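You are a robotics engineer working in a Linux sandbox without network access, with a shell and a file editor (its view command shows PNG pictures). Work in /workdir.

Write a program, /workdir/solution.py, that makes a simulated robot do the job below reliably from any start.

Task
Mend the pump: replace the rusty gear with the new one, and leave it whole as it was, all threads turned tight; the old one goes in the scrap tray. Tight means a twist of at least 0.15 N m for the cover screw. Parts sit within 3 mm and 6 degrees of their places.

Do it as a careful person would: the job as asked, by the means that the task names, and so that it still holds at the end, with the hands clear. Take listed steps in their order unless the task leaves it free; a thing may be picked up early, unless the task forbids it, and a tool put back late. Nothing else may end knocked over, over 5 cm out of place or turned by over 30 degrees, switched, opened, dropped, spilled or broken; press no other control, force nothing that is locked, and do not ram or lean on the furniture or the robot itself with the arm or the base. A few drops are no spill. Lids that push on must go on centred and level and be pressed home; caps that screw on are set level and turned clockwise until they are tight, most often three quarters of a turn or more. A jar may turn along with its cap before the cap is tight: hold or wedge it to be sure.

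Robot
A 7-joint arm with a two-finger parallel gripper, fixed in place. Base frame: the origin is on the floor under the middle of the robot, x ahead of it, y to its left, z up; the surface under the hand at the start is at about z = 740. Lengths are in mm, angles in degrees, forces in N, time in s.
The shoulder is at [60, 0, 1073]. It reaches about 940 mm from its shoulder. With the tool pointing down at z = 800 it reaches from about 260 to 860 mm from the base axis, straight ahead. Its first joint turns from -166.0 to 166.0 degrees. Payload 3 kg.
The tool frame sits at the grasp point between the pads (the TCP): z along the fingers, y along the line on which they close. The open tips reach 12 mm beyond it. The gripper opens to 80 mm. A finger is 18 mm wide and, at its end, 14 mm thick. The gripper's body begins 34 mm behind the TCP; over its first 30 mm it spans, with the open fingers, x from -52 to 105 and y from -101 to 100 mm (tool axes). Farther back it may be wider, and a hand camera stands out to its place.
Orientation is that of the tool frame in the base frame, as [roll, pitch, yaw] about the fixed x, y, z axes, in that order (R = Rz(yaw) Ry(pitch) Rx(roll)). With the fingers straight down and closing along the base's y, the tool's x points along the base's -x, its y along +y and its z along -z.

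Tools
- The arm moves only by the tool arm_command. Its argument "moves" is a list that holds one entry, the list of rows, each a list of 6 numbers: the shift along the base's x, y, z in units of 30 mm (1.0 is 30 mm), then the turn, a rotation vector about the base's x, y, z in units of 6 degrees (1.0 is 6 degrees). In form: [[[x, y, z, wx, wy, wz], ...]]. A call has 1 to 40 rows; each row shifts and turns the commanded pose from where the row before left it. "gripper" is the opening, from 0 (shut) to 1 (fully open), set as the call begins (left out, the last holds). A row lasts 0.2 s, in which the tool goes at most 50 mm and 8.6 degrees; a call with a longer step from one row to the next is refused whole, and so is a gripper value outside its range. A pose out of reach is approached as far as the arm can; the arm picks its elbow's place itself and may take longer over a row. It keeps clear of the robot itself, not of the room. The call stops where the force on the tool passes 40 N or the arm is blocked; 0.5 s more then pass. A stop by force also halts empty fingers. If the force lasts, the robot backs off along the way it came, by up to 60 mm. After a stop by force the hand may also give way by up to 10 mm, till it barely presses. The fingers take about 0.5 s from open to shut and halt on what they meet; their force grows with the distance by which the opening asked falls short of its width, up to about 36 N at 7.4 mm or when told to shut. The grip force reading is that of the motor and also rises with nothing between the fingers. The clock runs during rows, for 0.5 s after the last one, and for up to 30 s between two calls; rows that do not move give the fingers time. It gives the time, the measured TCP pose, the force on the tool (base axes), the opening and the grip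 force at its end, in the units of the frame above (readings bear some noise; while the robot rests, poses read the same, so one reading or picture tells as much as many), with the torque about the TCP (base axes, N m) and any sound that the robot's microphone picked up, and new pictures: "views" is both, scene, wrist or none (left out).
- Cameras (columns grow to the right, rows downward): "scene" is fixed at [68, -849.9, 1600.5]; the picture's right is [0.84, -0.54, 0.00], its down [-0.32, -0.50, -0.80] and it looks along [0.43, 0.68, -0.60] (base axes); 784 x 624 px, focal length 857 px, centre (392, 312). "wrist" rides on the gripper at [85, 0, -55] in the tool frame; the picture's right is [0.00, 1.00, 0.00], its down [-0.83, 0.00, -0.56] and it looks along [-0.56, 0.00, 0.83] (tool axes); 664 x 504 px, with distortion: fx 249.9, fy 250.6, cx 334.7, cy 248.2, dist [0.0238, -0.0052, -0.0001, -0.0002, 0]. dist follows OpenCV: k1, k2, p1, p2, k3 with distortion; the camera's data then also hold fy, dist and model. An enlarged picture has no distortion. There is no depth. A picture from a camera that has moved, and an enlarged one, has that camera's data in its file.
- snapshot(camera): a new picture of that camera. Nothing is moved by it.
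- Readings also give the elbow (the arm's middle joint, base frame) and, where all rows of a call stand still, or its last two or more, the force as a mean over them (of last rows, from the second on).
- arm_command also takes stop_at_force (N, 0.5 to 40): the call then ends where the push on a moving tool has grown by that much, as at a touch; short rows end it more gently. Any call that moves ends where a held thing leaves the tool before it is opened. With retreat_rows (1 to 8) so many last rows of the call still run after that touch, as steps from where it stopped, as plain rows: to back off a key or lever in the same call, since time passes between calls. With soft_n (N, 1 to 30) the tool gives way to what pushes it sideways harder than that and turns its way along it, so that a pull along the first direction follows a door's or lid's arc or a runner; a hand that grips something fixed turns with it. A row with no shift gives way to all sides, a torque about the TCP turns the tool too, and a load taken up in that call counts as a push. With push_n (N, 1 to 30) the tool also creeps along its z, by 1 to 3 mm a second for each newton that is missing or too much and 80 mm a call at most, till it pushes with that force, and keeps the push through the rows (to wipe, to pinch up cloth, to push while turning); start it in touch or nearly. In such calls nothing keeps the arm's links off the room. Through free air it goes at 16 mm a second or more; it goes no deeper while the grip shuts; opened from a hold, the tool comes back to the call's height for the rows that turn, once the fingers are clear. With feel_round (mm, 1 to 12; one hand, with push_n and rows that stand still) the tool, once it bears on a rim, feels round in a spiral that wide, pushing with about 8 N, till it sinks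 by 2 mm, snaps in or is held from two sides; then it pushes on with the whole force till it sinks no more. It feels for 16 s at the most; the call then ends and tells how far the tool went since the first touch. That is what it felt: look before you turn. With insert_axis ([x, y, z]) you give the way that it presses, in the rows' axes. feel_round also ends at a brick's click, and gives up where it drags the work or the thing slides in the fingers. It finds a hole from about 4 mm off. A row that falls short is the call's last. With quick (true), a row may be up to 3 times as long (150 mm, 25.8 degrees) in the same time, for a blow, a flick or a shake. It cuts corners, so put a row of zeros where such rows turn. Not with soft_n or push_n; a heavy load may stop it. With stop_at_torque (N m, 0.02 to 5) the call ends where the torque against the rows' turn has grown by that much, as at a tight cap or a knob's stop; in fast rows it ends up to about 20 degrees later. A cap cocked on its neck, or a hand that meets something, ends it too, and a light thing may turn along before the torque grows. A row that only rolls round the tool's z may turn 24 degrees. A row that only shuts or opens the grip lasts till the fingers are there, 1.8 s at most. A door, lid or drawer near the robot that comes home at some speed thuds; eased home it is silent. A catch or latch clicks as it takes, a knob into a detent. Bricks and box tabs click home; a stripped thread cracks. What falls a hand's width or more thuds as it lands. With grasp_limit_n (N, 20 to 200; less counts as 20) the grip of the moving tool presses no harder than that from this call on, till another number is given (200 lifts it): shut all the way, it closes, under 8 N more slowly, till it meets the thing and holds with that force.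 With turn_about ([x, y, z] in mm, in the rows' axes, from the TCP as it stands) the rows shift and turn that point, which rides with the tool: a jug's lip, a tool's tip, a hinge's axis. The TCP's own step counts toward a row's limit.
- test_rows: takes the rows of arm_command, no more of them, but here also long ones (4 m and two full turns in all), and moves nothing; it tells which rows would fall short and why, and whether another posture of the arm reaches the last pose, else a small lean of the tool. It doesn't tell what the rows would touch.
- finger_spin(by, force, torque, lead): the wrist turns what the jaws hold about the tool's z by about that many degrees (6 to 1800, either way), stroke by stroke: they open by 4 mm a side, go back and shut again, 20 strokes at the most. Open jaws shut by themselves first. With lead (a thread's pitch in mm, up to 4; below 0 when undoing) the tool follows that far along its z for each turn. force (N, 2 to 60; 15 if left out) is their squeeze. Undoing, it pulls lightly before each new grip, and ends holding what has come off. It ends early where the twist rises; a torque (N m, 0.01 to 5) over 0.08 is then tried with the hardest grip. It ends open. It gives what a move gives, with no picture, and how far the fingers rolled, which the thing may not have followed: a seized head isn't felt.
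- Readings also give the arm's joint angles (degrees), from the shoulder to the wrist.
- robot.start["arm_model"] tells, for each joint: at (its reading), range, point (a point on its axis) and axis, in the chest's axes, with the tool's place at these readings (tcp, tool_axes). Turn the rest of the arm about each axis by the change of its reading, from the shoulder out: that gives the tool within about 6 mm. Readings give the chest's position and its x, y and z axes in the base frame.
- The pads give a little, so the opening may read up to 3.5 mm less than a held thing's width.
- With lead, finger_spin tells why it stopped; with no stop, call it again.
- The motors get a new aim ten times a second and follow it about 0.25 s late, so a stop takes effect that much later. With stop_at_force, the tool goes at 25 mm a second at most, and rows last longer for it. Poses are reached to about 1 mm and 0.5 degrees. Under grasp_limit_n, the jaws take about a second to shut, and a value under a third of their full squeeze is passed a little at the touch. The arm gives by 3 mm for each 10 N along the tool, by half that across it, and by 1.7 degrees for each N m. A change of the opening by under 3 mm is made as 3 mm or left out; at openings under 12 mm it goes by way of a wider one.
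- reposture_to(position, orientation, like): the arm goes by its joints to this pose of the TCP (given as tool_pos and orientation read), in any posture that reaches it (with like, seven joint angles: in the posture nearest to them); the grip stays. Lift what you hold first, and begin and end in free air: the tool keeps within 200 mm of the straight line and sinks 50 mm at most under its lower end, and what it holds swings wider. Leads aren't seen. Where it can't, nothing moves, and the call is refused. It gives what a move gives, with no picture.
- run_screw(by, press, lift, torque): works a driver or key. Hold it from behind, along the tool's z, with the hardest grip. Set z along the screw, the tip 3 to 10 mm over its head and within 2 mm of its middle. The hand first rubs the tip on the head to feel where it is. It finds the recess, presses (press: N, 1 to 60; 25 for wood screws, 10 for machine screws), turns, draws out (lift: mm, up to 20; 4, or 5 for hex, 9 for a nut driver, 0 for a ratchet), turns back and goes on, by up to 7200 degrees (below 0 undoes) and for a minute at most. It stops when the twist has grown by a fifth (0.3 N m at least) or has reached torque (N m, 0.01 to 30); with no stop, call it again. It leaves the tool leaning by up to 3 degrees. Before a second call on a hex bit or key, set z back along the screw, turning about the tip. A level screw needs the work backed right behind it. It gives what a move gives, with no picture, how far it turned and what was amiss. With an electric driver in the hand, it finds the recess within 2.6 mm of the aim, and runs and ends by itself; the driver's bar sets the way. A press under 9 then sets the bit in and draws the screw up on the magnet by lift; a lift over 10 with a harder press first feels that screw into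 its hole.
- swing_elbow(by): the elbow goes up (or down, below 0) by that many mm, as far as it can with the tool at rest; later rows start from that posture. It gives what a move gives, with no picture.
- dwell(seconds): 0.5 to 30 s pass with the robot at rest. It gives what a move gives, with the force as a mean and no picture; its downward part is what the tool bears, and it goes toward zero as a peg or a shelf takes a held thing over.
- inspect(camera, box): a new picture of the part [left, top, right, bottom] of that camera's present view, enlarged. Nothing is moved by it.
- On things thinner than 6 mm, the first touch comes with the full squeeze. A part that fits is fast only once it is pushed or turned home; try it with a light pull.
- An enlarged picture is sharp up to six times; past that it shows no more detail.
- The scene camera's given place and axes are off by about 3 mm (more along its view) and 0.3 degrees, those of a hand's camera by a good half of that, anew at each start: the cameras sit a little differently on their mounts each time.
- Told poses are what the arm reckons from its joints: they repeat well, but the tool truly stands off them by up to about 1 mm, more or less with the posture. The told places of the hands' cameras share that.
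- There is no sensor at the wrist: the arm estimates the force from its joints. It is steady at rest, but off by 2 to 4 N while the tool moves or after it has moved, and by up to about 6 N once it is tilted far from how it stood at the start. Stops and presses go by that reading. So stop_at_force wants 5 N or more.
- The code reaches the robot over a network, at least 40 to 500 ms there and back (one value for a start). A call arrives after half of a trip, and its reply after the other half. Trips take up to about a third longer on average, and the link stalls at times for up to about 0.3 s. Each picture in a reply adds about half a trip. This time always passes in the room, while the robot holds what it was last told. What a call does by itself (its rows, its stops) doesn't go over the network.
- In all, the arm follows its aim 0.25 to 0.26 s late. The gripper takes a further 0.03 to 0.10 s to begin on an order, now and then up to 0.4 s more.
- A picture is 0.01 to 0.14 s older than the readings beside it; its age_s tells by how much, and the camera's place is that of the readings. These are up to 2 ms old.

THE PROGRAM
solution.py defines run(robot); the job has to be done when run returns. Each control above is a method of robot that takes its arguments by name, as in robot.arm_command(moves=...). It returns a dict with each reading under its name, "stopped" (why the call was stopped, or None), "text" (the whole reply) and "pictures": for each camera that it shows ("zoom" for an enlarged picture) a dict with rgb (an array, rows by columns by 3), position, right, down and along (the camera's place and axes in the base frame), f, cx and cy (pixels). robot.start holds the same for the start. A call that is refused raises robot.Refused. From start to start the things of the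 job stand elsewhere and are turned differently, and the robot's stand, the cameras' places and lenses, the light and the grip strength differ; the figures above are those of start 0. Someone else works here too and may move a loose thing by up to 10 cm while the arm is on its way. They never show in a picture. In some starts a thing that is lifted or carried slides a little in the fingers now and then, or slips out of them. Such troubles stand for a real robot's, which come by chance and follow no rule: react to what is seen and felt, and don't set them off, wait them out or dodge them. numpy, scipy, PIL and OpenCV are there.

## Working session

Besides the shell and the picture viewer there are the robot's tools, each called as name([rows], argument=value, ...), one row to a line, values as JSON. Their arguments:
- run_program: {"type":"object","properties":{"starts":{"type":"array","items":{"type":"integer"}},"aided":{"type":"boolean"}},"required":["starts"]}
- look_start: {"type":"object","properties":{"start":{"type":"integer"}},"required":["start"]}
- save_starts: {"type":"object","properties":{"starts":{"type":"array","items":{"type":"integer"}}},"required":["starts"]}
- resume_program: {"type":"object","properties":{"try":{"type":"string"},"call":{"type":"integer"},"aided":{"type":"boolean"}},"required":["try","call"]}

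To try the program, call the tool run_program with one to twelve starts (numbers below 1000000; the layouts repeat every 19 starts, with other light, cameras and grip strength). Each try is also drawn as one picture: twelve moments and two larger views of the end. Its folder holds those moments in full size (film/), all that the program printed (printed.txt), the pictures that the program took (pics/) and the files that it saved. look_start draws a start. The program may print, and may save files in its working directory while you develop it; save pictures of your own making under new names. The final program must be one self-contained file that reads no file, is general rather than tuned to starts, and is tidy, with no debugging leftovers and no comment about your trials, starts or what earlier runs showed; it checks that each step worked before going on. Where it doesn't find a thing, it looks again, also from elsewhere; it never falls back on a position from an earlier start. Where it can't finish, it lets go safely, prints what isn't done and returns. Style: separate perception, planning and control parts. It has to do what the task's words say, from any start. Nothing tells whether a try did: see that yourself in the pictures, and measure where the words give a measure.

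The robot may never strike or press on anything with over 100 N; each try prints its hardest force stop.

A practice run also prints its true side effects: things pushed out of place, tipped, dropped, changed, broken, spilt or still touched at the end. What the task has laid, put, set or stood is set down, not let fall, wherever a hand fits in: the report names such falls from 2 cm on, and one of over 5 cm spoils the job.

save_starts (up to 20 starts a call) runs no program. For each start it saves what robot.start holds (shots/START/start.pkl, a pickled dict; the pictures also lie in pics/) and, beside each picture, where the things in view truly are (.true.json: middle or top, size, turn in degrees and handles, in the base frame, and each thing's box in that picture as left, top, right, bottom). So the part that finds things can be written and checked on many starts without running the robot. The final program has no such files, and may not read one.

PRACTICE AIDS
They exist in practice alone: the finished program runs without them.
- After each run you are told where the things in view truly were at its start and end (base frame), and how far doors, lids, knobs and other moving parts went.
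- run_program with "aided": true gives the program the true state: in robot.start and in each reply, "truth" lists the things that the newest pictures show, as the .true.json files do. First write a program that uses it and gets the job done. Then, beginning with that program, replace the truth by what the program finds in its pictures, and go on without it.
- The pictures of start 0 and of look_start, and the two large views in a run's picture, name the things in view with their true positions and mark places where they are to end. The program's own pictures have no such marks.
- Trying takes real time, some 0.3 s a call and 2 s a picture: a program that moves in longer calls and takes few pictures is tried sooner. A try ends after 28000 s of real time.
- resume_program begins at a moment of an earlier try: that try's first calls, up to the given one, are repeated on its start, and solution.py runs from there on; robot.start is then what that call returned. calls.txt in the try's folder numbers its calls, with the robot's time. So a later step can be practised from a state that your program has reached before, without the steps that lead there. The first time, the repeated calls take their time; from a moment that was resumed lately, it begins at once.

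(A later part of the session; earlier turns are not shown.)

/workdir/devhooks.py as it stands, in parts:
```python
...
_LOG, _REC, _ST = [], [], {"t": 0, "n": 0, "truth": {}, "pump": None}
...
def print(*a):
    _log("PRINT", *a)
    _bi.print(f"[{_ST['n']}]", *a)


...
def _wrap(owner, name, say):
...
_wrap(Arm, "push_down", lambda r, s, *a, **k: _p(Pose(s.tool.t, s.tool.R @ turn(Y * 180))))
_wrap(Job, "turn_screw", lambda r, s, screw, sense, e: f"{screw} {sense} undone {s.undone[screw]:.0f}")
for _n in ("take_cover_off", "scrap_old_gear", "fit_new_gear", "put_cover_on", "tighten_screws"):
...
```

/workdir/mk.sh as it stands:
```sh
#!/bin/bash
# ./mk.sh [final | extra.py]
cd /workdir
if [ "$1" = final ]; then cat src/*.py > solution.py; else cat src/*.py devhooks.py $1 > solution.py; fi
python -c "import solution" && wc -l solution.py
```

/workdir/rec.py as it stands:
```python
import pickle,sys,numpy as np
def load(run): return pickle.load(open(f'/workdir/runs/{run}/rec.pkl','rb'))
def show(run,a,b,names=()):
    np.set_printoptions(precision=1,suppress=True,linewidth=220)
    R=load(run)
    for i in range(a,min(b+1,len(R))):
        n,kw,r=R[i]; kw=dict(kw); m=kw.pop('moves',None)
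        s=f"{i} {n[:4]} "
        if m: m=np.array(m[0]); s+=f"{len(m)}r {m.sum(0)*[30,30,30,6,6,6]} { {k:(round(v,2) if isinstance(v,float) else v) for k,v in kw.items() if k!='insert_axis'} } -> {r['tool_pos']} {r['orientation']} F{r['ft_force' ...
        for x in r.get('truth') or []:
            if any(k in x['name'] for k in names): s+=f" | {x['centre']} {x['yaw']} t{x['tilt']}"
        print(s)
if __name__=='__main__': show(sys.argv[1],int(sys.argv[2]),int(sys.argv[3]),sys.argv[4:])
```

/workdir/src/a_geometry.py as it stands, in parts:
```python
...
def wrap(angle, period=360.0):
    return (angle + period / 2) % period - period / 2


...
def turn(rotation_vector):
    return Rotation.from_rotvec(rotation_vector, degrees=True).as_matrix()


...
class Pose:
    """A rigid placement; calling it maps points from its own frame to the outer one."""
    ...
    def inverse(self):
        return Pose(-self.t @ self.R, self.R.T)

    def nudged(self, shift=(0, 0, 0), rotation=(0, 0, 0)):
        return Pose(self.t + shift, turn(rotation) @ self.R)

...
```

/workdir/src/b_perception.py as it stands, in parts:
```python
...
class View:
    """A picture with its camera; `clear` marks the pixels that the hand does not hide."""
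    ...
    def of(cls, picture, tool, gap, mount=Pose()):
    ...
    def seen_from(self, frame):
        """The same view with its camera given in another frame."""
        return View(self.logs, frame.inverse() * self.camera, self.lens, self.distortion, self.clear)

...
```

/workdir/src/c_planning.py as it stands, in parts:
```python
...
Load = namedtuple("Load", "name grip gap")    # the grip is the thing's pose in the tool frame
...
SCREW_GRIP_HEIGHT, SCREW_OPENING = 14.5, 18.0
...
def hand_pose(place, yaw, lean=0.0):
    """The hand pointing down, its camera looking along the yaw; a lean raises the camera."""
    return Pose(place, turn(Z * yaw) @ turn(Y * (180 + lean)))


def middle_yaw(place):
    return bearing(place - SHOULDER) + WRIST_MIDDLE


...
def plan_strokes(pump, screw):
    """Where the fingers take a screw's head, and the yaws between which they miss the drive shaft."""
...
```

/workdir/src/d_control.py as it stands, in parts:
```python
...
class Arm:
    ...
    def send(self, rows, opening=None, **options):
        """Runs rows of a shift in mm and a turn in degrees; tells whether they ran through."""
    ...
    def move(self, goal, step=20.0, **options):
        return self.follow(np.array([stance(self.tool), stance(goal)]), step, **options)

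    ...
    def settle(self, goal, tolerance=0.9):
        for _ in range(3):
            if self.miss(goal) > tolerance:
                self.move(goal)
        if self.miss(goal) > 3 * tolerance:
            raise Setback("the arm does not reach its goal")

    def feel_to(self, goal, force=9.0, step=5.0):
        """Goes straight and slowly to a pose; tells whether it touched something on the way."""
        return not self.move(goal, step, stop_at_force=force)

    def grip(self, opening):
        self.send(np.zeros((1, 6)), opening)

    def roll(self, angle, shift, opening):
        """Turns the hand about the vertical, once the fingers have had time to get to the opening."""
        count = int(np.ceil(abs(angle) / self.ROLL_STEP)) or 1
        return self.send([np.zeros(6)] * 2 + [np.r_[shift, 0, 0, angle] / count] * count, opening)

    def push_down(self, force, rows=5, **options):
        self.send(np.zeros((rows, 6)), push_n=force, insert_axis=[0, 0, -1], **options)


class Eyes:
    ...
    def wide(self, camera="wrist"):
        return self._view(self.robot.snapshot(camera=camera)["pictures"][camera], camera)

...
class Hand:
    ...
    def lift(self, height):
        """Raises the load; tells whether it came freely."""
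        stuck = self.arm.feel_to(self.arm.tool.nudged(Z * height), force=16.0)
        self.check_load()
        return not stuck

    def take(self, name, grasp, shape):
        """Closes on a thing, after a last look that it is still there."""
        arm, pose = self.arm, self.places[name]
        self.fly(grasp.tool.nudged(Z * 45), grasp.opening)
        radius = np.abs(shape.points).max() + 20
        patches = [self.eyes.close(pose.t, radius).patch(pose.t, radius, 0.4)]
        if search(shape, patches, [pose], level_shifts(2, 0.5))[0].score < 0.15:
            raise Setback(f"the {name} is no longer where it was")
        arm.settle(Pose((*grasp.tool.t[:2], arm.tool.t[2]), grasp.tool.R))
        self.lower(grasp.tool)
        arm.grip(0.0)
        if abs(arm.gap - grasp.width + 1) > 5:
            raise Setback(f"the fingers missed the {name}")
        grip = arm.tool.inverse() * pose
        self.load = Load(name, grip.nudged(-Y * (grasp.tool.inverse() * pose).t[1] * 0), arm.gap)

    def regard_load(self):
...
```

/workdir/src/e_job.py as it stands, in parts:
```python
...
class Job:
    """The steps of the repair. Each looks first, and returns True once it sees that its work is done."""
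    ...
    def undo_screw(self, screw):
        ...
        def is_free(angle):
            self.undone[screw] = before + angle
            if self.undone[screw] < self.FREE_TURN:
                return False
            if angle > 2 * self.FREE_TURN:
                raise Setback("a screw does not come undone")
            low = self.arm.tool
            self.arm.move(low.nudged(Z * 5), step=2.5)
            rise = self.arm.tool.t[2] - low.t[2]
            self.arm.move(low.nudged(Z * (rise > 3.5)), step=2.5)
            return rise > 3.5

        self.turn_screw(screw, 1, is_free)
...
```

```bash
cd /workdir; grep -n "turn_screw\|take cover\|take_stock" runs/018_start58/log.txt | head -7; tail -n 22 runs/008_start0/printed.txt | cut -c1-220; python - <<'E'
import rec, numpy as np
np.set_printoptions(precision=2,suppress=True,linewidth=200)
for run in ('018_start57','018_start58'):
    R=rec.load(run); aim=np.array(R[0][2]['tool_pos']); out=[]
    for i,(n,kw,r) in enumerate(R[:140]):
        if n!='arm_command': continue
        m=np.array(kw['moves'][0]); aim=aim+m.sum(0)[:3]*30
        if r['stopped'] or 'push_n' in kw: aim=np.array(r['tool_pos']); print(i,'rebase')
        if r['finger_gap']>15: out.append((i,*(np.array(r['tool_pos'])-aim)))
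    out=np.array(out); print(out[::3].T)
E
mkdir -p exp; cat > exp/free.py <<'E'


def _scr(robot):
    r = _REC[-1][2]
    return [(x['centre'][2], x['yaw']) for x in r['truth'] if x['name'] == 'cover screw']


def _DEV_RUN(robot):
    job = Job(robot); arm = job.arm
    C = np.array(arm.tool.t); far = C[1] > 300
    pump = Pose((359.2, 570.6, 790.5), turn(Z * 45)) if far else Pose((607.3, 48.9, 791), turn(Z * 0.1))
    arm.move(hand_pose(pump(Z * 90), middle_yaw(pump.t)), views="wrist")
    def rows(*a, **k): arm.send(a, **k)
    for rep in range(2):
        for variant in ("none", "pull5back", "pull2back", "pull5ccw", "pull5drop", "noneup"):
            out = []
            for screw in range(4):
                place, lo, hi = plan_strokes(pump, screw); mid = (lo + hi) / 2
                start = hand_pose(place, mid - 50)
                arm.move(start.nudged(Z * 28), opening=18); arm.move(start, step=8); arm.settle(start)
                y0 = _scr(robot)
                arm.roll(60, Z * 0.2, 0.0)
                y1 = _scr(robot); z = arm.tool.t[2]
                if variant == "pull5back": rows([0, 0, 2.5, 0, 0, 0], [0, 0, 2.5, 0, 0, 0]); z = arm.tool.t[2] - z; rows([0, 0, -2.5, 0, 0, 0], [0, 0, -2.5, 0, 0, 0])
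                if variant == "pull2back": rows([0, 0, 2, 0, 0, 0]); z = arm.tool.t[2] - z; rows([0, 0, -2, 0, 0, 0])
                if variant == "pull5ccw": rows([0, 0, 2.5, 0, 0, 0], [0, 0, 2.5, 0, 0, 0]); z = arm.tool.t[2] - z; rows(*[[0, 0, -2, 0, 0, 8]] * 3, [0, 0, 0, 0, 0, 8], [0, 0, 0, 0, 0, 8])
                if variant == "pull5drop": rows([0, 0, 2.5, 0, 0, 0], [0, 0, 2.5, 0, 0, 0]); z = arm.tool.t[2] - z
                if variant == "noneup": rows(*[[0, 0, 0, 0, 0, 8]] * 5, opening=18)
                y2 = _scr(robot)
                arm.grip(18); arm.move(arm.tool.nudged(Z * 28), step=10)
                y3 = _scr(robot)
                k = [2, 3, 1, 0][screw]
                out.append(f"{wrap(y1[k][1]-y0[k][1]):.0f}/{wrap(y2[k][1]-y1[k][1]):.0f}/{wrap(y3[k][1]-y2[k][1]):.0f} z{z if z < 100 else 0:.1f}")
            tool = hand_pose(pump(Z * 16), pump.yaw + 90)
            arm.move(tool.nudged(Z * 40), opening=74); arm.move(tool, step=8); arm.settle(tool); arm.grip(0)
            stuck = arm.feel_to(tool.nudged(Z * 12), force=22, step=3)
            _bi.print(variant, out, "STUCK" if stuck else "free", round(arm.tool.t[2] - tool.t[2], 1), [s[0] for s in _scr(robot)])
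            arm.move(tool, step=3); arm.grip(74); arm.move(tool.nudged(Z * 45))
E
./mk.sh exp/free.py
```

```text
7:[37 76s] take_stock [359.7 570.8 790.5] 44.9 | true@37 P[-0.4  0.6  9.5] yaw -45.0 tilt 0 (11c)
10:[63 151s] turn_screw 0 1 undone 1450 
11:[109 250s] turn_screw 2 1 undone 1540 
12:[127 308s] turn_screw 1 1 undone 1450 
13:[176 409s] turn_screw 3 1 undone 1540 
14:[180 419s] take cover P[ 0.  -0.2 16.1] yaw 90.0 tilt 0.1 width 58 gap 58.0 miss [-0.4 -0.1  0. ] 
21:[197 453s] turn_screw 0 1 undone 1740 
     cover screw [589.0, 89.0, 806.0] 15.0 0 [790.0, 823.0] [13.0, 13.0, 33.0]
     cover screw [627.0, 89.0, 806.0] 12.0 0 [790.0, 823.0] [13.0, 13.0, 33.0]
     cover screw [589.0, 11.0, 806.0] -27.0 0 [790.0, 823.0] [13.0, 13.0, 33.0]
     cover screw [627.0, 11.0, 806.0] -47.0 0 [790.0, 823.0] [13.0, 13.0, 33.0]
     pump scrap [538.0, -220.0, 744.0] -90.0 None None [124.0, 94.0]
     scrap tray [538.0, -220.0, 752.0] -90.0 0 [740.0, 765.0] [130.0, 100.0, 25.0]
     die spring [803.0, 310.0, 765.0] -84.0 0 [740.0, 790.0] [32.0, 32.0, 50.0]
     leaflet [945.0, -8.0, 873.0] -93.0 0 [740.0, 1005.0] [420.0, 193.0, 265.0]
     yellow hex key [558.0, 410.0, 805.0] -90.0 0 [746.0, 864.0] [80.0, 18.0, 118.0]
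lift t 264.6 p [607.7, 50.3, 810.3] o [-180.0, -0.5, -90.0] F [1.0, -0.6, -2.0] gap 58.0 gf 36.4 j7 -65.6 stopped in row 4: the force on the tool changed by as much as was aske | 
     drive gear [608.0, 65.0, 795.0] -90.0 0 [758.0, 832.0] [35.0, 35.0, 74.0]
     new gear [559.0, -94.0, 764.0] 97.0 0 [740.0, 788.0] [35.0, 35.0, 48.0]
     pump cover [607.0, 50.0, 805.0] -90.0 1 [794.0, 815.0] [100.0, 58.0, 21.0]
     cover screw [589.0, 89.0, 806.0] 15.0 0 [790.0, 823.0] [13.0, 13.0, 33.0]
     cover screw [627.0, 89.0, 806.0] 12.0 0 [790.0, 823.0] [13.0, 13.0, 33.0]
     cover screw [589.0, 11.0, 806.0] -27.0 0 [790.0, 823.0] [13.0, 13.0, 33.0]
     cover screw [627.0, 11.0, 806.0] -47.0 0 [790.0, 823.0] [13.0, 13.0, 33.0]
     pump scrap [538.0, -220.0, 744.0] -90.0 None None [124.0, 94.0]
     scrap tray [538.0, -220.0, 752.0] -90.0 0 [740.0, 765.0] [130.0, 100.0, 25.0]
     die spring [803.0, 310.0, 765.0] -84.0 0 [740.0, 790.0] [32.0, 32.0, 50.0]
     leaflet [945.0, -8.0, 873.0] -93.0 0 [740.0, 1005.0] [420.0, 193.0, 265.0]
     yellow hex key [558.0, 410.0, 805.0] -90.0 0 [746.0, 864.0] [80.0, 18.0, 118.0]
17 rebase
[[  3.    12.    23.    32.    38.    44.    48.    52.    55.    60.    66.    72.    76.    80.    85.    90.    94.    98.   103.   107.   111.   115.   121.   124.   128.   132.   136.  ]
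 [  0.05  -0.09   0.18   0.4   -0.18   0.85   1.82   1.7    1.46   1.15   0.93   2.08   2.49   1.8    2.25   2.     1.71   1.52   1.67   1.48   0.99   1.5    1.21   2.08   1.76   2.14   1.61]
 [ -0.03  -1.13   1.28  -0.15   0.5    0.29   0.27   0.15  -0.08   0.41   0.59   0.2    0.52   0.54  -0.35   0.36   0.28   0.1   -0.09   0.22   0.14   0.06   0.38   2.     2.12   1.24   2.16]
 [ -0.2   -0.3   -4.29  -4.28  -5.16  -4.94  -5.62  -4.81  -4.78  -4.48  -4.26  -4.26  -3.92  -4.28  -3.42  -3.36  -2.92  -3.08  -2.62  -1.88  -1.84  -1.3   -1.47  -1.75  -0.74  -1.22  -1.71]]
17 rebase
[[  3.    12.    23.    32.    38.    44.    48.    52.    56.    63.    67.    73.    77.    82.    86.    91.    95.    99.   103.   109.   113.   118.   122.   128.   132.   137.  ]
 [ -0.23   0.28   0.7    0.15   1.53   1.77   1.73   1.59   1.96   1.96   1.3    1.1    1.35   0.52   1.56   1.84   0.78   1.32   0.97   0.44   2.24   1.59   2.68   1.69   1.3    2.21]
 [  0.69   0.87  -1.18  -0.82  -0.55  -1.93  -1.32  -1.32  -1.01  -1.51  -2.49  -1.89  -2.57  -2.36  -2.73  -2.12  -2.3   -1.97  -2.45  -2.64  -1.55  -1.35  -1.56  -0.34  -0.4   -0.09]
 [  0.3    0.6   -4.52  -4.82  -3.73  -3.45  -3.27  -3.69  -3.41  -3.72  -3.22  -3.08  -2.97  -2.15  -2.34  -1.92  -1.41  -1.51  -2.1   -1.89  -1.61  -2.14  -2.06  -1.27  -1.76  -1.14]]
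1604 solution.py
```

resume_program(try="018_start57", call=202, aided=true)

```text
start 57: the program ran to its end; ended at 412 s after 0 calls; force stops 0; side effects: none; picture: runs/019_start57/film.png
truly, at the start (base frame, mm): drive gear middle [608.0, 65.0, 795.0], turned -90.0 degrees; new gear middle [559.0, -94.0, 764.0], turned 97.0 degrees; pump cover middle [608.0, 50.0, 800.0], turned -90.0 degrees; cover screw middle [589.0, 89.0, 801.0], turned -90.0 degrees; cover screw middle [627.0, 89.0, 801.0], turned -90.0 degrees; cover screw middle [589.0, 11.0, 801.0], turned -90.0 degrees; cover screw middle [627.0, 11.0, 801.0], turned -90.0 degrees; pump scrap top [538.0, -220.0, 744.0], turned -90.0 degrees; scrap tray middle [538.0, -220.0, 752.0], turned -90.0 degrees
truly, at the end (base frame, mm): drive gear middle [608.0, 65.0, 795.0], turned -90.0 degrees; new gear middle [559.0, -94.0, 764.0], turned 97.0 degrees; pump cover middle [608.0, 50.0, 800.0], turned -89.0 degrees; cover screw middle [589.0, 89.0, 806.0], turned 56.0 degrees; cover screw middle [627.0, 89.0, 806.0], turned 18.0 degrees; cover screw middle [589.0, 11.0, 806.0], turned -151.0 degrees; cover screw middle [627.0, 11.0, 806.0], turned -146.0 degrees; pump scrap top [538.0, -220.0, 744.0], turned -90.0 degrees; die spring middle [803.0, 310.0, 765.0], turned -84.0 degrees; yellow hex key middle [558.0, 410.0, 805.0], turned -90.0 degrees; scrap tray middle [538.0, -220.0, 752.0], turned -90.0 degrees; leaflet middle [945.0, -8.0, 873.0], turned -93.0 degrees
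ution.py", line 1560, in run
    (_DEV_RUN if "_DEV_RUN" in _G else _run)(_Robot(robot))
    ~~~~~~~~~~~~~~~~~~~~~~~~~~~~~~~~~~~~~~~~^^^^^^^^^^^^^^^
  File "solution.py", line 1575, in _DEV_RUN
    job = Job(robot); arm = job.arm
  File "solution.py", line 1279, in __init__
    self.hand = Hand(self.arm, Eyes(robot, self.arm))
                               ~~~~^^^^^^^^^^^^^^^^^
  File "solution.py", line 987, in __init__
    self.wrist = View.of(robot.start["pictures"]["wrist"], arm.tool, arm.gap).seen_from(arm.tool)
                         ~~~~~~~~~~~~~~~~~~~~~~~^^^^^^^^^
KeyError: 'wrist'
```

```bash
cd /workdir; python - <<'E'
p='src/d_control.py'; s=open(p).read()
s=s.replace('self.wrist = View.of(robot.start["pictures"]["wrist"], arm.tool, arm.gap).seen_from(arm.tool)','self.wrist = self.wide().seen_from(arm.tool)')
open(p,'w').write(s)
E
./mk.sh exp/free.py
```

```text
1604 solution.py
```

resume_program(try="018_start57", call=202, aided=true)

```text
start 57: the program ran to its end; ended at 1156 s after 406 calls; force stops 0; side effects: none; picture: runs/020_start57/film.png
truly, at the start (base frame, mm): drive gear middle [608.0, 65.0, 795.0], turned -90.0 degrees; new gear middle [559.0, -94.0, 764.0], turned 97.0 degrees; pump cover middle [608.0, 50.0, 800.0], turned -90.0 degrees; cover screw middle [589.0, 89.0, 801.0], turned -90.0 degrees; cover screw middle [627.0, 89.0, 801.0], turned -90.0 degrees; cover screw middle [589.0, 11.0, 801.0], turned -90.0 degrees; cover screw middle [627.0, 11.0, 801.0], turned -90.0 degrees; pump scrap top [538.0, -220.0, 744.0], turned -90.0 degrees; scrap tray middle [538.0, -220.0, 752.0], turned -90.0 degrees
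truly, at the end (base frame, mm): drive gear middle [608.0, 65.0, 795.0], turned -93.0 degrees; new gear middle [559.0, -94.0, 764.0], turned 97.0 degrees; pump cover middle [608.0, 50.0, 800.0], turned -90.0 degrees; cover screw middle [589.0, 89.0, 806.0], turned 137.0 degrees; cover screw middle [627.0, 89.0, 806.0], turned -70.0 degrees; cover screw middle [589.0, 11.0, 806.0], turned -127.0 degrees; cover screw middle [627.0, 11.0, 806.0], turned 118.0 degrees; pump scrap top [538.0, -220.0, 744.0], turned -90.0 degrees; scrap tray middle [538.0, -220.0, 752.0], turned -90.0 degrees; leaflet middle [945.0, -8.0, 873.0], turned -93.0 degrees; die spring middle [803.0, 310.0, 765.0], turned -84.0 degrees; yellow hex key middle [558.0, 410.0, 805.0], turned -90.0 degrees
none ['3/0/0 z0.0', '2/0/-1 z0.0', '1/0/0 z0.0', '1/0/0 z0.0'] STUCK 6.2 [806.0, 806.0, 808.0, 808.0]
pull5back ['61/0/0 z4.6', '62/-1/0 z5.6', '0/0/0 z5.2', '62/-1/0 z4.4'] free 11.5 [811.0, 812.0, 813.0, 814.0]
pull2back ['0/0/0 z1.3', '0/0/0 z2.4', '1/0/0 z0.0', '0/1/0 z1.7'] free 10.0 [811.0, 811.0, 811.0, 812.0]
pull5ccw ['57/19/0 z5.5', '0/19/0 z5.4', '57/23/0 z5.1', '63/39/0 z4.4'] free 9.4 [811.0, 811.0, 810.0, 810.0]
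pull5drop ['59/0/0 z4.9', '55/0/0 z5.0', '61/0/0 z4.3', '63/0/0 z4.7'] free 10.8 [812.0, 812.0, 812.0, 812.0]
noneup ['0/-1/0 z0.0', '0/0/0 z0.0', '0/0/0 z0.0', '0/0/0 z0.0'] STUCK 4.4 [806.0, 806.0, 807.0, 806.0]
none ['59/0/0 z0.0', '58/0/0 z0.0', '60/0/0 z0.0', '64/0/0 z0.0'] free 10.7 [812.0, 812.0, 812.0, 812.0]
pull5back ['1/-1/0 z5.5', '0/-7/0 z5.5', '0/0/0 z5.1', '0/-4/0 z5.0'] STUCK 4.3 [806.0, 806.0, 806.0, 806.0]
pull2back ['57/-1/0 z1.7', '0/0/0 z0.0', '0/0/0 z2.1', '60/-13/0 z1.9'] free 11.1 [812.0, 812.0, 812.0, 812.0]
pull5ccw ['1/20/0 z5.2', '0/17/0 z5.3', '0/15/0 z5.0', '0/41/0 z4.2'] STUCK 5.5 [808.0, 808.0, 806.0, 806.0]
pull5drop ['56/0/5 z4.3', '62/0/1 z5.0', '57/0/1 z4.6', '65/0/0 z5.0'] free 11.1 [812.0, 812.0, 814.0, 814.0]
noneup ['0/0/0 z0.0', '0/0/0 z0.0', '0/0/0 z0.0', '0/0/0 z0.0'] STUCK 4.0 [806.0, 806.0, 807.0, 807.0]
```

```bash
cd /workdir; python - <<'E'
p='src/e_job.py'; s=open(p).read()
s=s.replace('''            low = self.arm.tool
            self.arm.move(low.nudged(Z * 5), step=2.5)
            rise = self.arm.tool.t[2] - low.t[2]
            self.arm.move(low.nudged(Z * (rise > 3.5)), step=2.5)
            return rise > 3.5
''','''            return self.arm.tug(3.0) > 1.5
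''')
s=s.replace("            arm.settle(start)\n        arm.grip(SCREW_OPENING)","            arm.settle(start, 1.3)\n        arm.grip(SCREW_OPENING)")
open(p,'w').write(s)
p='src/d_control.py'; s=open(p).read()
s=s.replace('''    def push_down(''','''    def tug(self, height):
        """Pulls up a little and goes back; tells how far the tool came."""
        low, row = self.tool.t[2], np.r_[Z * height / 2, 0, 0, 0]
        self.send([row, row])
        rise = self.tool.t[2] - low
        self.send([-row, -row])
        return rise

    def push_down(''')
s=s.replace("force=16.0","force=22.0")
s=s.replace('''        grip = arm.tool.inverse() * pose
        self.load = Load(name, grip.nudged(-Y * (grasp.tool.inverse() * pose).t[1] * 0), arm.gap)
''','''        grip = arm.tool.inverse() * pose
        self.load = Load(name, grip.nudged(Y * ((grasp.tool.inverse() * pose).t[1] - grip.t[1])), arm.gap)
''')
open(p,'w').write(s)
p='devhooks.py'; s=open(p).read()
s=s.replace('''_wrap(Job, "turn_screw"''','''_wrap(Arm, "tug", lambda r, s, h: f"{r:.1f}")
_wrap(Job, "turn_screw"''')
open(p,'w').write(s)
E
./mk.sh
```

```text
1571 solution.py
```

run_program(starts=[58,59,60,61,62,63,64,65,66,67,68,69], aided=true)

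```text
start 58: the program ran to its end; ended at 1116 s after 424 calls; force stops 0; side effects: none; picture: runs/021_start58/film.png
truly, at the start (base frame, mm): drive gear middle [349.0, 582.0, 795.0], turned -45.0 degrees; new gear middle [378.0, 445.0, 764.0], turned -81.0 degrees; pump cover middle [359.0, 571.0, 800.0], turned -45.0 degrees; cover screw middle [318.0, 585.0, 801.0], turned -45.0 degrees; cover screw middle [345.0, 612.0, 801.0], turned -45.0 degrees; cover screw middle [373.0, 530.0, 801.0], turned -45.0 degrees; cover screw middle [400.0, 557.0, 801.0], turned -45.0 degrees; pump scrap top [501.0, 331.0, 744.0], turned -45.0 degrees; scrap tray middle [501.0, 331.0, 752.0], turned -45.0 degrees
truly, at the end (base frame, mm): drive gear middle [348.0, 582.0, 795.0], turned -52.0 degrees; pump cover middle [359.0, 571.0, 800.0], turned -44.0 degrees; cover screw middle [318.0, 585.0, 801.0], turned 35.0 degrees; cover screw middle [345.0, 612.0, 801.0], turned 29.0 degrees; cover screw middle [373.0, 530.0, 801.0], turned -62.0 degrees; cover screw middle [400.0, 557.0, 801.0], turned -61.0 degrees; rusty gear middle [502.0, 331.0, 768.0], turned -30.0 degrees; pump scrap top [501.0, 331.0, 744.0], turned -45.0 degrees; leaflet middle [637.0, 739.0, 873.0], turned -40.0 degrees; scrap tray middle [501.0, 331.0, 752.0], turned -45.0 degrees
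[424] The pump is mended.

start 59: the program ran to its end; ended at 986 s after 425 calls; force stops 0; side effects: none; picture: runs/021_start59/film.png
truly, at the start (base frame, mm): drive gear middle [419.0, 582.0, 795.0], turned -45.0 degrees; new gear middle [483.0, 670.0, 764.0], turned -92.0 degrees; pump cover middle [430.0, 571.0, 800.0], turned -45.0 degrees; cover screw middle [389.0, 585.0, 801.0], turned -45.0 degrees; cover screw middle [416.0, 612.0, 801.0], turned -45.0 degrees; cover screw middle [444.0, 530.0, 801.0], turned -45.0 degrees; cover screw middle [471.0, 557.0, 801.0], turned -45.0 degrees; pump scrap top [461.0, 426.0, 744.0], turned -145.0 degrees; yellow hex key middle [140.0, 791.0, 805.0], turned -45.0 degrees
truly, at the end (base frame, mm): drive gear middle [419.0, 582.0, 795.0], turned -46.0 degrees; pump cover middle [430.0, 571.0, 800.0], turned -45.0 degrees; cover screw middle [389.0, 585.0, 801.0], turned 97.0 degrees; cover screw middle [416.0, 612.0, 801.0], turned 66.0 degrees; cover screw middle [444.0, 530.0, 801.0], turned -142.0 degrees; cover screw middle [471.0, 557.0, 801.0], turned -150.0 degrees; rusty gear middle [463.0, 428.0, 768.0], turned -30.0 degrees; pump scrap top [461.0, 426.0, 744.0], turned -145.0 degrees; scrap tray middle [461.0, 426.0, 752.0], turned -145.0 degrees; leaflet middle [698.0, 747.0, 873.0], turned -39.0 degrees; die spring middle [384.0, 893.0, 765.0], turned -39.0 degrees
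[425] The pump is mended.

start 60: the program ran to its end; ended at 1076 s after 417 calls; force stops 3, the hardest at 40 N; side effects: none; picture: runs/021_start60/film.png
truly, at the start (base frame, mm): drive gear middle [419.0, 441.0, 795.0], turned -45.0 degrees; new gear middle [539.0, 429.0, 764.0], turned 62.0 degrees; pump cover middle [430.0, 430.0, 800.0], turned -45.0 degrees; cover screw middle [389.0, 444.0, 801.0], turned -45.0 degrees; cover screw middle [416.0, 471.0, 801.0], turned -45.0 degrees; cover screw middle [444.0, 389.0, 801.0], turned -45.0 degrees; cover screw middle [471.0, 416.0, 801.0], turned -45.0 degrees; pump scrap top [529.0, 280.0, 744.0], turned -133.0 degrees; scrap tray middle [529.0, 280.0, 752.0], turned -133.0 degrees
truly, at the end (base frame, mm): drive gear middle [419.0, 440.0, 795.0], turned -43.0 degrees; pump cover middle [430.0, 430.0, 800.0], turned -45.0 degrees; cover screw middle [389.0, 444.0, 801.0], turned 36.0 degrees; cover screw middle [416.0, 471.0, 801.0], turned 46.0 degrees; cover screw middle [444.0, 389.0, 801.0], turned -57.0 degrees; cover screw middle [471.0, 416.0, 801.0], turned -58.0 degrees; rusty gear middle [529.0, 283.0, 768.0], turned -60.0 degrees; pump scrap top [529.0, 280.0, 744.0], turned -133.0 degrees; leaflet middle [632.0, 548.0, 873.0], turned -46.0 degrees; scrap tray middle [529.0, 280.0, 752.0], turned -133.0 degrees; yellow hex key middle [140.0, 649.0, 805.0], turned -45.0 degrees; die spring middle [384.0, 752.0, 765.0], turned -39.0 degrees
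[367] Setback: the fingers missed a screw's head.
[417] The pump is mended.

start 61: the program ran to its end; ended at 990 s after 430 calls; force stops 0; side effects: none; picture: runs/021_start61/film.png
truly, at the start (base frame, mm): drive gear middle [419.0, 653.0, 795.0], turned -45.0 degrees; new gear middle [394.0, 568.0, 764.0], turned -4.0 degrees; pump cover middle [430.0, 642.0, 800.0], turned -45.0 degrees; cover screw middle [389.0, 656.0, 801.0], turned -45.0 degrees; cover screw middle [416.0, 683.0, 801.0], turned -45.0 degrees; cover screw middle [444.0, 601.0, 801.0], turned -45.0 degrees; cover screw middle [471.0, 628.0, 801.0], turned -45.0 degrees; pump scrap top [550.0, 491.0, 744.0], turned 150.0 degrees; scrap tray middle [550.0, 491.0, 752.0], turned 150.0 degrees
truly, at the end (base frame, mm): drive gear middle [419.0, 653.0, 795.0], turned -47.0 degrees; pump cover middle [430.0, 642.0, 800.0], turned -45.0 degrees; cover screw middle [389.0, 656.0, 801.0], turned 70.0 degrees; cover screw middle [416.0, 683.0, 801.0], turned 54.0 degrees; cover screw middle [444.0, 601.0, 801.0], turned -147.0 degrees; cover screw middle [471.0, 628.0, 801.0], turned -140.0 degrees; rusty gear middle [551.0, 490.0, 768.0], turned 0.0 degrees; pump scrap top [550.0, 491.0, 744.0], turned 150.0 degrees; scrap tray middle [550.0, 491.0, 752.0], turned 150.0 degrees; leaflet middle [687.0, 784.0, 873.0], turned -31.0 degrees; yellow hex key middle [140.0, 861.0, 805.0], turned -45.0 degrees; die spring middle [384.0, 964.0, 765.0], turned -39.0 degrees
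[430] The pump is mended.

start 62: the program ran to its end; ended at 969 s after 423 calls; force stops 0; side effects: none; picture: runs/021_start62/film.png
truly, at the start (base frame, mm): drive gear middle [419.0, 511.0, 795.0], turned -45.0 degrees; new gear middle [576.0, 521.0, 764.0], turned 9.0 degrees; pump cover middle [430.0, 501.0, 800.0], turned -45.0 degrees; cover screw middle [389.0, 515.0, 801.0], turned -45.0 degrees; cover screw middle [416.0, 542.0, 801.0], turned -45.0 degrees; cover screw middle [444.0, 460.0, 801.0], turned -45.0 degrees; cover screw middle [471.0, 486.0, 801.0], turned -45.0 degrees; pump scrap top [533.0, 355.0, 744.0], turned -134.0 degrees; yellow hex key middle [140.0, 720.0, 805.0], turned -45.0 degrees
truly, at the end (base frame, mm): drive gear middle [419.0, 511.0, 795.0], turned -42.0 degrees; pump cover middle [430.0, 501.0, 800.0], turned -45.0 degrees; cover screw middle [389.0, 515.0, 801.0], turned 41.0 degrees; cover screw middle [416.0, 542.0, 801.0], turned 51.0 degrees; cover screw middle [444.0, 460.0, 801.0], turned -150.0 degrees; cover screw middle [471.0, 486.0, 801.0], turned -154.0 degrees; rusty gear middle [523.0, 362.0, 768.0], turned -31.0 degrees; pump scrap top [533.0, 355.0, 744.0], turned -134.0 degrees; scrap tray middle [533.0, 355.0, 752.0], turned -134.0 degrees; leaflet middle [729.0, 649.0, 873.0], turned -57.0 degrees; die spring middle [384.0, 822.0, 765.0], turned -39.0 degrees
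[423] The pump is mended.

start 63: the program ran to its end; ended at 1030 s after 436 calls; force stops 2, the hardest at 40 N; side effects: none; picture: runs/021_start63/film.png
truly, at the start (base frame, mm): drive gear middle [349.0, 582.0, 795.0], turned -45.0 degrees; new gear middle [432.0, 421.0, 764.0], turned -54.0 degrees; pump cover middle [359.0, 571.0, 800.0], turned -45.0 degrees; cover screw middle [318.0, 585.0, 801.0], turned -45.0 degrees; cover screw middle [345.0, 612.0, 801.0], turned -45.0 degrees; cover screw middle [373.0, 530.0, 801.0], turned -45.0 degrees; cover screw middle [400.0, 557.0, 801.0], turned -45.0 degrees; pump scrap top [501.0, 331.0, 744.0], turned -45.0 degrees; scrap tray middle [501.0, 331.0, 752.0], turned -45.0 degrees
truly, at the end (base frame, mm): drive gear middle [349.0, 582.0, 795.0], turned -43.0 degrees; pump cover middle [359.0, 571.0, 800.0], turned -45.0 degrees; cover screw middle [318.0, 585.0, 801.0], turned 39.0 degrees; cover screw middle [345.0, 612.0, 801.0], turned 39.0 degrees; cover screw middle [373.0, 530.0, 801.0], turned -153.0 degrees; cover screw middle [400.0, 557.0, 801.0], turned -153.0 degrees; rusty gear middle [500.0, 343.0, 768.0], turned 163.0 degrees; pump scrap top [501.0, 331.0, 744.0], turned -45.0 degrees; leaflet middle [591.0, 689.0, 873.0], turned -43.0 degrees; scrap tray middle [501.0, 331.0, 752.0], turned -45.0 degrees
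[213] Setback: the scrap tray does not stay in its place.
[436] The pump is mended.

start 64: the program ran to its end; ended at 973 s after 420 calls; force stops 0; side effects: none; picture: runs/021_start64/film.png
truly, at the start (base frame, mm): drive gear middle [455.0, 547.0, 795.0], turned -45.0 degrees; new gear middle [631.0, 531.0, 764.0], turned 10.0 degrees; pump cover middle [465.0, 536.0, 800.0], turned -45.0 degrees; cover screw middle [424.0, 550.0, 801.0], turned -45.0 degrees; cover screw middle [451.0, 577.0, 801.0], turned -45.0 degrees; cover screw middle [479.0, 495.0, 801.0], turned -45.0 degrees; cover screw middle [506.0, 522.0, 801.0], turned -45.0 degrees; pump scrap top [569.0, 382.0, 744.0], turned 115.0 degrees; yellow hex key middle [175.0, 755.0, 805.0], turned -45.0 degrees
truly, at the end (base frame, mm): drive gear middle [454.0, 547.0, 795.0], turned -48.0 degrees; pump cover middle [465.0, 536.0, 800.0], turned -45.0 degrees; cover screw middle [424.0, 550.0, 801.0], turned 50.0 degrees; cover screw middle [451.0, 577.0, 801.0], turned 42.0 degrees; cover screw middle [479.0, 495.0, 801.0], turned -61.0 degrees; cover screw middle [506.0, 522.0, 801.0], turned -59.0 degrees; rusty gear middle [567.0, 383.0, 768.0], turned 173.0 degrees; pump scrap top [569.0, 382.0, 744.0], turned 115.0 degrees; scrap tray middle [569.0, 382.0, 752.0], turned 115.0 degrees; leaflet middle [686.0, 767.0, 873.0], turned -47.0 degrees; yellow hex key middle [175.0, 755.0, 805.0], turned -45.0 degrees; die spring middle [419.0, 858.0, 765.0], turned -39.0 degrees
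[420] The pump is mended.

start 65: the program ran to its end; ended at 1118 s after 417 calls; force stops 0; side effects: none; picture: runs/021_start65/film.png
truly, at the start (base frame, mm): drive gear middle [490.0, 582.0, 795.0], turned -45.0 degrees; new gear middle [526.0, 651.0, 764.0], turned -19.0 degrees; pump cover middle [501.0, 571.0, 800.0], turned -45.0 degrees; cover screw middle [460.0, 585.0, 801.0], turned -45.0 degrees; cover screw middle [486.0, 612.0, 801.0], turned -45.0 degrees; cover screw middle [515.0, 530.0, 801.0], turned -45.0 degrees; cover screw middle [542.0, 557.0, 801.0], turned -45.0 degrees; pump scrap top [609.0, 418.0, 744.0], turned 166.0 degrees; yellow hex key middle [211.0, 791.0, 805.0], turned -45.0 degrees
truly, at the end (base frame, mm): drive gear middle [490.0, 582.0, 795.0], turned -52.0 degrees; pump cover middle [500.0, 571.0, 800.0], turned -46.0 degrees; cover screw middle [460.0, 585.0, 801.0], turned 38.0 degrees; cover screw middle [486.0, 612.0, 801.0], turned 35.0 degrees; cover screw middle [515.0, 530.0, 801.0], turned -60.0 degrees; cover screw middle [542.0, 557.0, 801.0], turned -60.0 degrees; rusty gear middle [610.0, 418.0, 768.0], turned -30.0 degrees; pump scrap top [609.0, 418.0, 744.0], turned 166.0 degrees; scrap tray middle [609.0, 418.0, 752.0], turned 166.0 degrees; leaflet middle [743.0, 717.0, 873.0], turned -48.0 degrees; yellow hex key middle [211.0, 791.0, 805.0], turned -45.0 degrees; die spring middle [455.0, 893.0, 765.0], turned -39.0 degrees
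[417] The pump is mended.

start 66: the program ran to its end; ended at 978 s after 419 calls; force stops 0; side effects: none; picture: runs/021_start66/film.png
truly, at the start (base frame, mm): drive gear middle [419.0, 441.0, 795.0], turned -45.0 degrees; new gear middle [719.0, 327.0, 764.0], turned -25.0 degrees; pump cover middle [430.0, 430.0, 800.0], turned -45.0 degrees; cover screw middle [389.0, 444.0, 801.0], turned -45.0 degrees; cover screw middle [416.0, 471.0, 801.0], turned -45.0 degrees; cover screw middle [444.0, 389.0, 801.0], turned -45.0 degrees; cover screw middle [471.0, 416.0, 801.0], turned -45.0 degrees; pump scrap top [571.0, 190.0, 744.0], turned -45.0 degrees; scrap tray middle [571.0, 190.0, 752.0], turned -45.0 degrees; leaflet middle [649.0, 637.0, 873.0], turned -33.0 degrees; yellow hex key middle [140.0, 649.0, 805.0], turned -45.0 degrees; die spring middle [384.0, 752.0, 765.0], turned -39.0 degrees
truly, at the end (base frame, mm): drive gear middle [419.0, 440.0, 795.0], turned -45.0 degrees; pump cover middle [430.0, 430.0, 800.0], turned -45.0 degrees; cover screw middle [389.0, 444.0, 801.0], turned 45.0 degrees; cover screw middle [416.0, 471.0, 801.0], turned 35.0 degrees; cover screw middle [444.0, 389.0, 801.0], turned -146.0 degrees; cover screw middle [471.0, 416.0, 801.0], turned -151.0 degrees; rusty gear middle [573.0, 191.0, 768.0], turned -30.0 degrees; pump scrap top [571.0, 190.0, 744.0], turned -45.0 degrees; leaflet middle [649.0, 637.0, 873.0], turned -33.0 degrees; scrap tray middle [571.0, 190.0, 752.0], turned -45.0 degrees; yellow hex key middle [140.0, 649.0, 805.0], turned -45.0 degrees; die spring middle [384.0, 752.0, 765.0], turned -39.0 degrees
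[419] The pump is mended.

start 67: the program ran to its end; ended at 975 s after 430 calls; force stops 0; side effects: none; picture: runs/021_start67/film.png
truly, at the start (base frame, mm): drive gear middle [384.0, 617.0, 795.0], turned -45.0 degrees; new gear middle [331.0, 520.0, 764.0], turned -131.0 degrees; pump cover middle [395.0, 607.0, 800.0], turned -45.0 degrees; cover screw middle [354.0, 621.0, 801.0], turned -45.0 degrees; cover screw middle [380.0, 648.0, 801.0], turned -45.0 degrees; cover screw middle [409.0, 566.0, 801.0], turned -45.0 degrees; cover screw middle [436.0, 593.0, 801.0], turned -45.0 degrees; pump scrap top [529.0, 443.0, 744.0], turned -137.0 degrees; scrap tray middle [529.0, 443.0, 752.0], turned -137.0 degrees
truly, at the end (base frame, mm): drive gear middle [384.0, 617.0, 795.0], turned -43.0 degrees; pump cover middle [394.0, 606.0, 800.0], turned -45.0 degrees; cover screw middle [354.0, 621.0, 801.0], turned 166.0 degrees; cover screw middle [380.0, 648.0, 801.0], turned 34.0 degrees; cover screw middle [409.0, 566.0, 801.0], turned -49.0 degrees; cover screw middle [436.0, 593.0, 801.0], turned -56.0 degrees; rusty gear middle [530.0, 443.0, 768.0], turned 0.0 degrees; pump scrap top [529.0, 443.0, 744.0], turned -137.0 degrees; leaflet middle [607.0, 790.0, 873.0], turned -61.0 degrees; scrap tray middle [529.0, 443.0, 752.0], turned -137.0 degrees; die spring middle [349.0, 928.0, 765.0], turned -39.0 degrees
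[430] The pump is mended.

start 68: the program ran to its end; ended at 1016 s after 425 calls; force stops 0; side effects: none; picture: runs/021_start68/film.png
truly, at the start (base frame, mm): drive gear middle [278.0, 582.0, 795.0], turned -45.0 degrees; new gear middle [351.0, 655.0, 764.0], turned -37.0 degrees; pump cover middle [289.0, 571.0, 800.0], turned -45.0 degrees; cover screw middle [247.0, 585.0, 801.0], turned -45.0 degrees; cover screw middle [274.0, 612.0, 801.0], turned -45.0 degrees; cover screw middle [303.0, 530.0, 801.0], turned -45.0 degrees; cover screw middle [330.0, 557.0, 801.0], turned -45.0 degrees; pump scrap top [386.0, 410.0, 744.0], turned 176.0 degrees; scrap tray middle [386.0, 410.0, 752.0], turned 176.0 degrees; yellow hex key middle [-1.0, 791.0, 805.0], turned -45.0 degrees
truly, at the end (base frame, mm): drive gear middle [278.0, 582.0, 795.0], turned -50.0 degrees; pump cover middle [288.0, 571.0, 800.0], turned -46.0 degrees; cover screw middle [247.0, 585.0, 801.0], turned 46.0 degrees; cover screw middle [274.0, 612.0, 801.0], turned 48.0 degrees; cover screw middle [303.0, 530.0, 801.0], turned -142.0 degrees; cover screw middle [330.0, 557.0, 801.0], turned 163.0 degrees; rusty gear middle [387.0, 409.0, 768.0], turned -30.0 degrees; pump scrap top [386.0, 410.0, 744.0], turned 176.0 degrees; scrap tray middle [386.0, 410.0, 752.0], turned 176.0 degrees; leaflet middle [581.0, 700.0, 873.0], turned -39.0 degrees; yellow hex key middle [-1.0, 791.0, 805.0], turned -45.0 degrees; die spring middle [243.0, 893.0, 765.0], turned -39.0 degrees
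[425] The pump is mended.

start 69: the program ran to its end; ended at 1095 s after 477 calls; force stops 0; side effects: none; picture: runs/021_start69/film.png
truly, at the start (base frame, mm): drive gear middle [455.0, 547.0, 795.0], turned -45.0 degrees; new gear middle [552.0, 586.0, 764.0], turned -123.0 degrees; pump cover middle [465.0, 536.0, 800.0], turned -45.0 degrees; cover screw middle [424.0, 550.0, 801.0], turned -45.0 degrees; cover screw middle [451.0, 577.0, 801.0], turned -45.0 degrees; cover screw middle [479.0, 495.0, 801.0], turned -45.0 degrees; cover screw middle [506.0, 522.0, 801.0], turned -45.0 degrees; pump scrap top [524.0, 392.0, 744.0], turned 113.0 degrees; yellow hex key middle [175.0, 755.0, 805.0], turned -45.0 degrees
truly, at the end (base frame, mm): drive gear middle [455.0, 547.0, 795.0], turned -46.0 degrees; pump cover middle [465.0, 536.0, 800.0], turned -45.0 degrees; cover screw middle [424.0, 550.0, 801.0], turned 43.0 degrees; cover screw middle [451.0, 577.0, 801.0], turned 36.0 degrees; cover screw middle [479.0, 495.0, 801.0], turned -129.0 degrees; cover screw middle [506.0, 522.0, 801.0], turned -129.0 degrees; rusty gear middle [525.0, 392.0, 768.0], turned -32.0 degrees; pump scrap top [524.0, 392.0, 744.0], turned 113.0 degrees; scrap tray middle [524.0, 392.0, 752.0], turned 113.0 degrees; leaflet middle [736.0, 647.0, 873.0], turned -57.0 degrees; yellow hex key middle [175.0, 755.0, 805.0], turned -45.0 degrees
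[157] A screw still holds the cover.
[477] The pump is mended.
```

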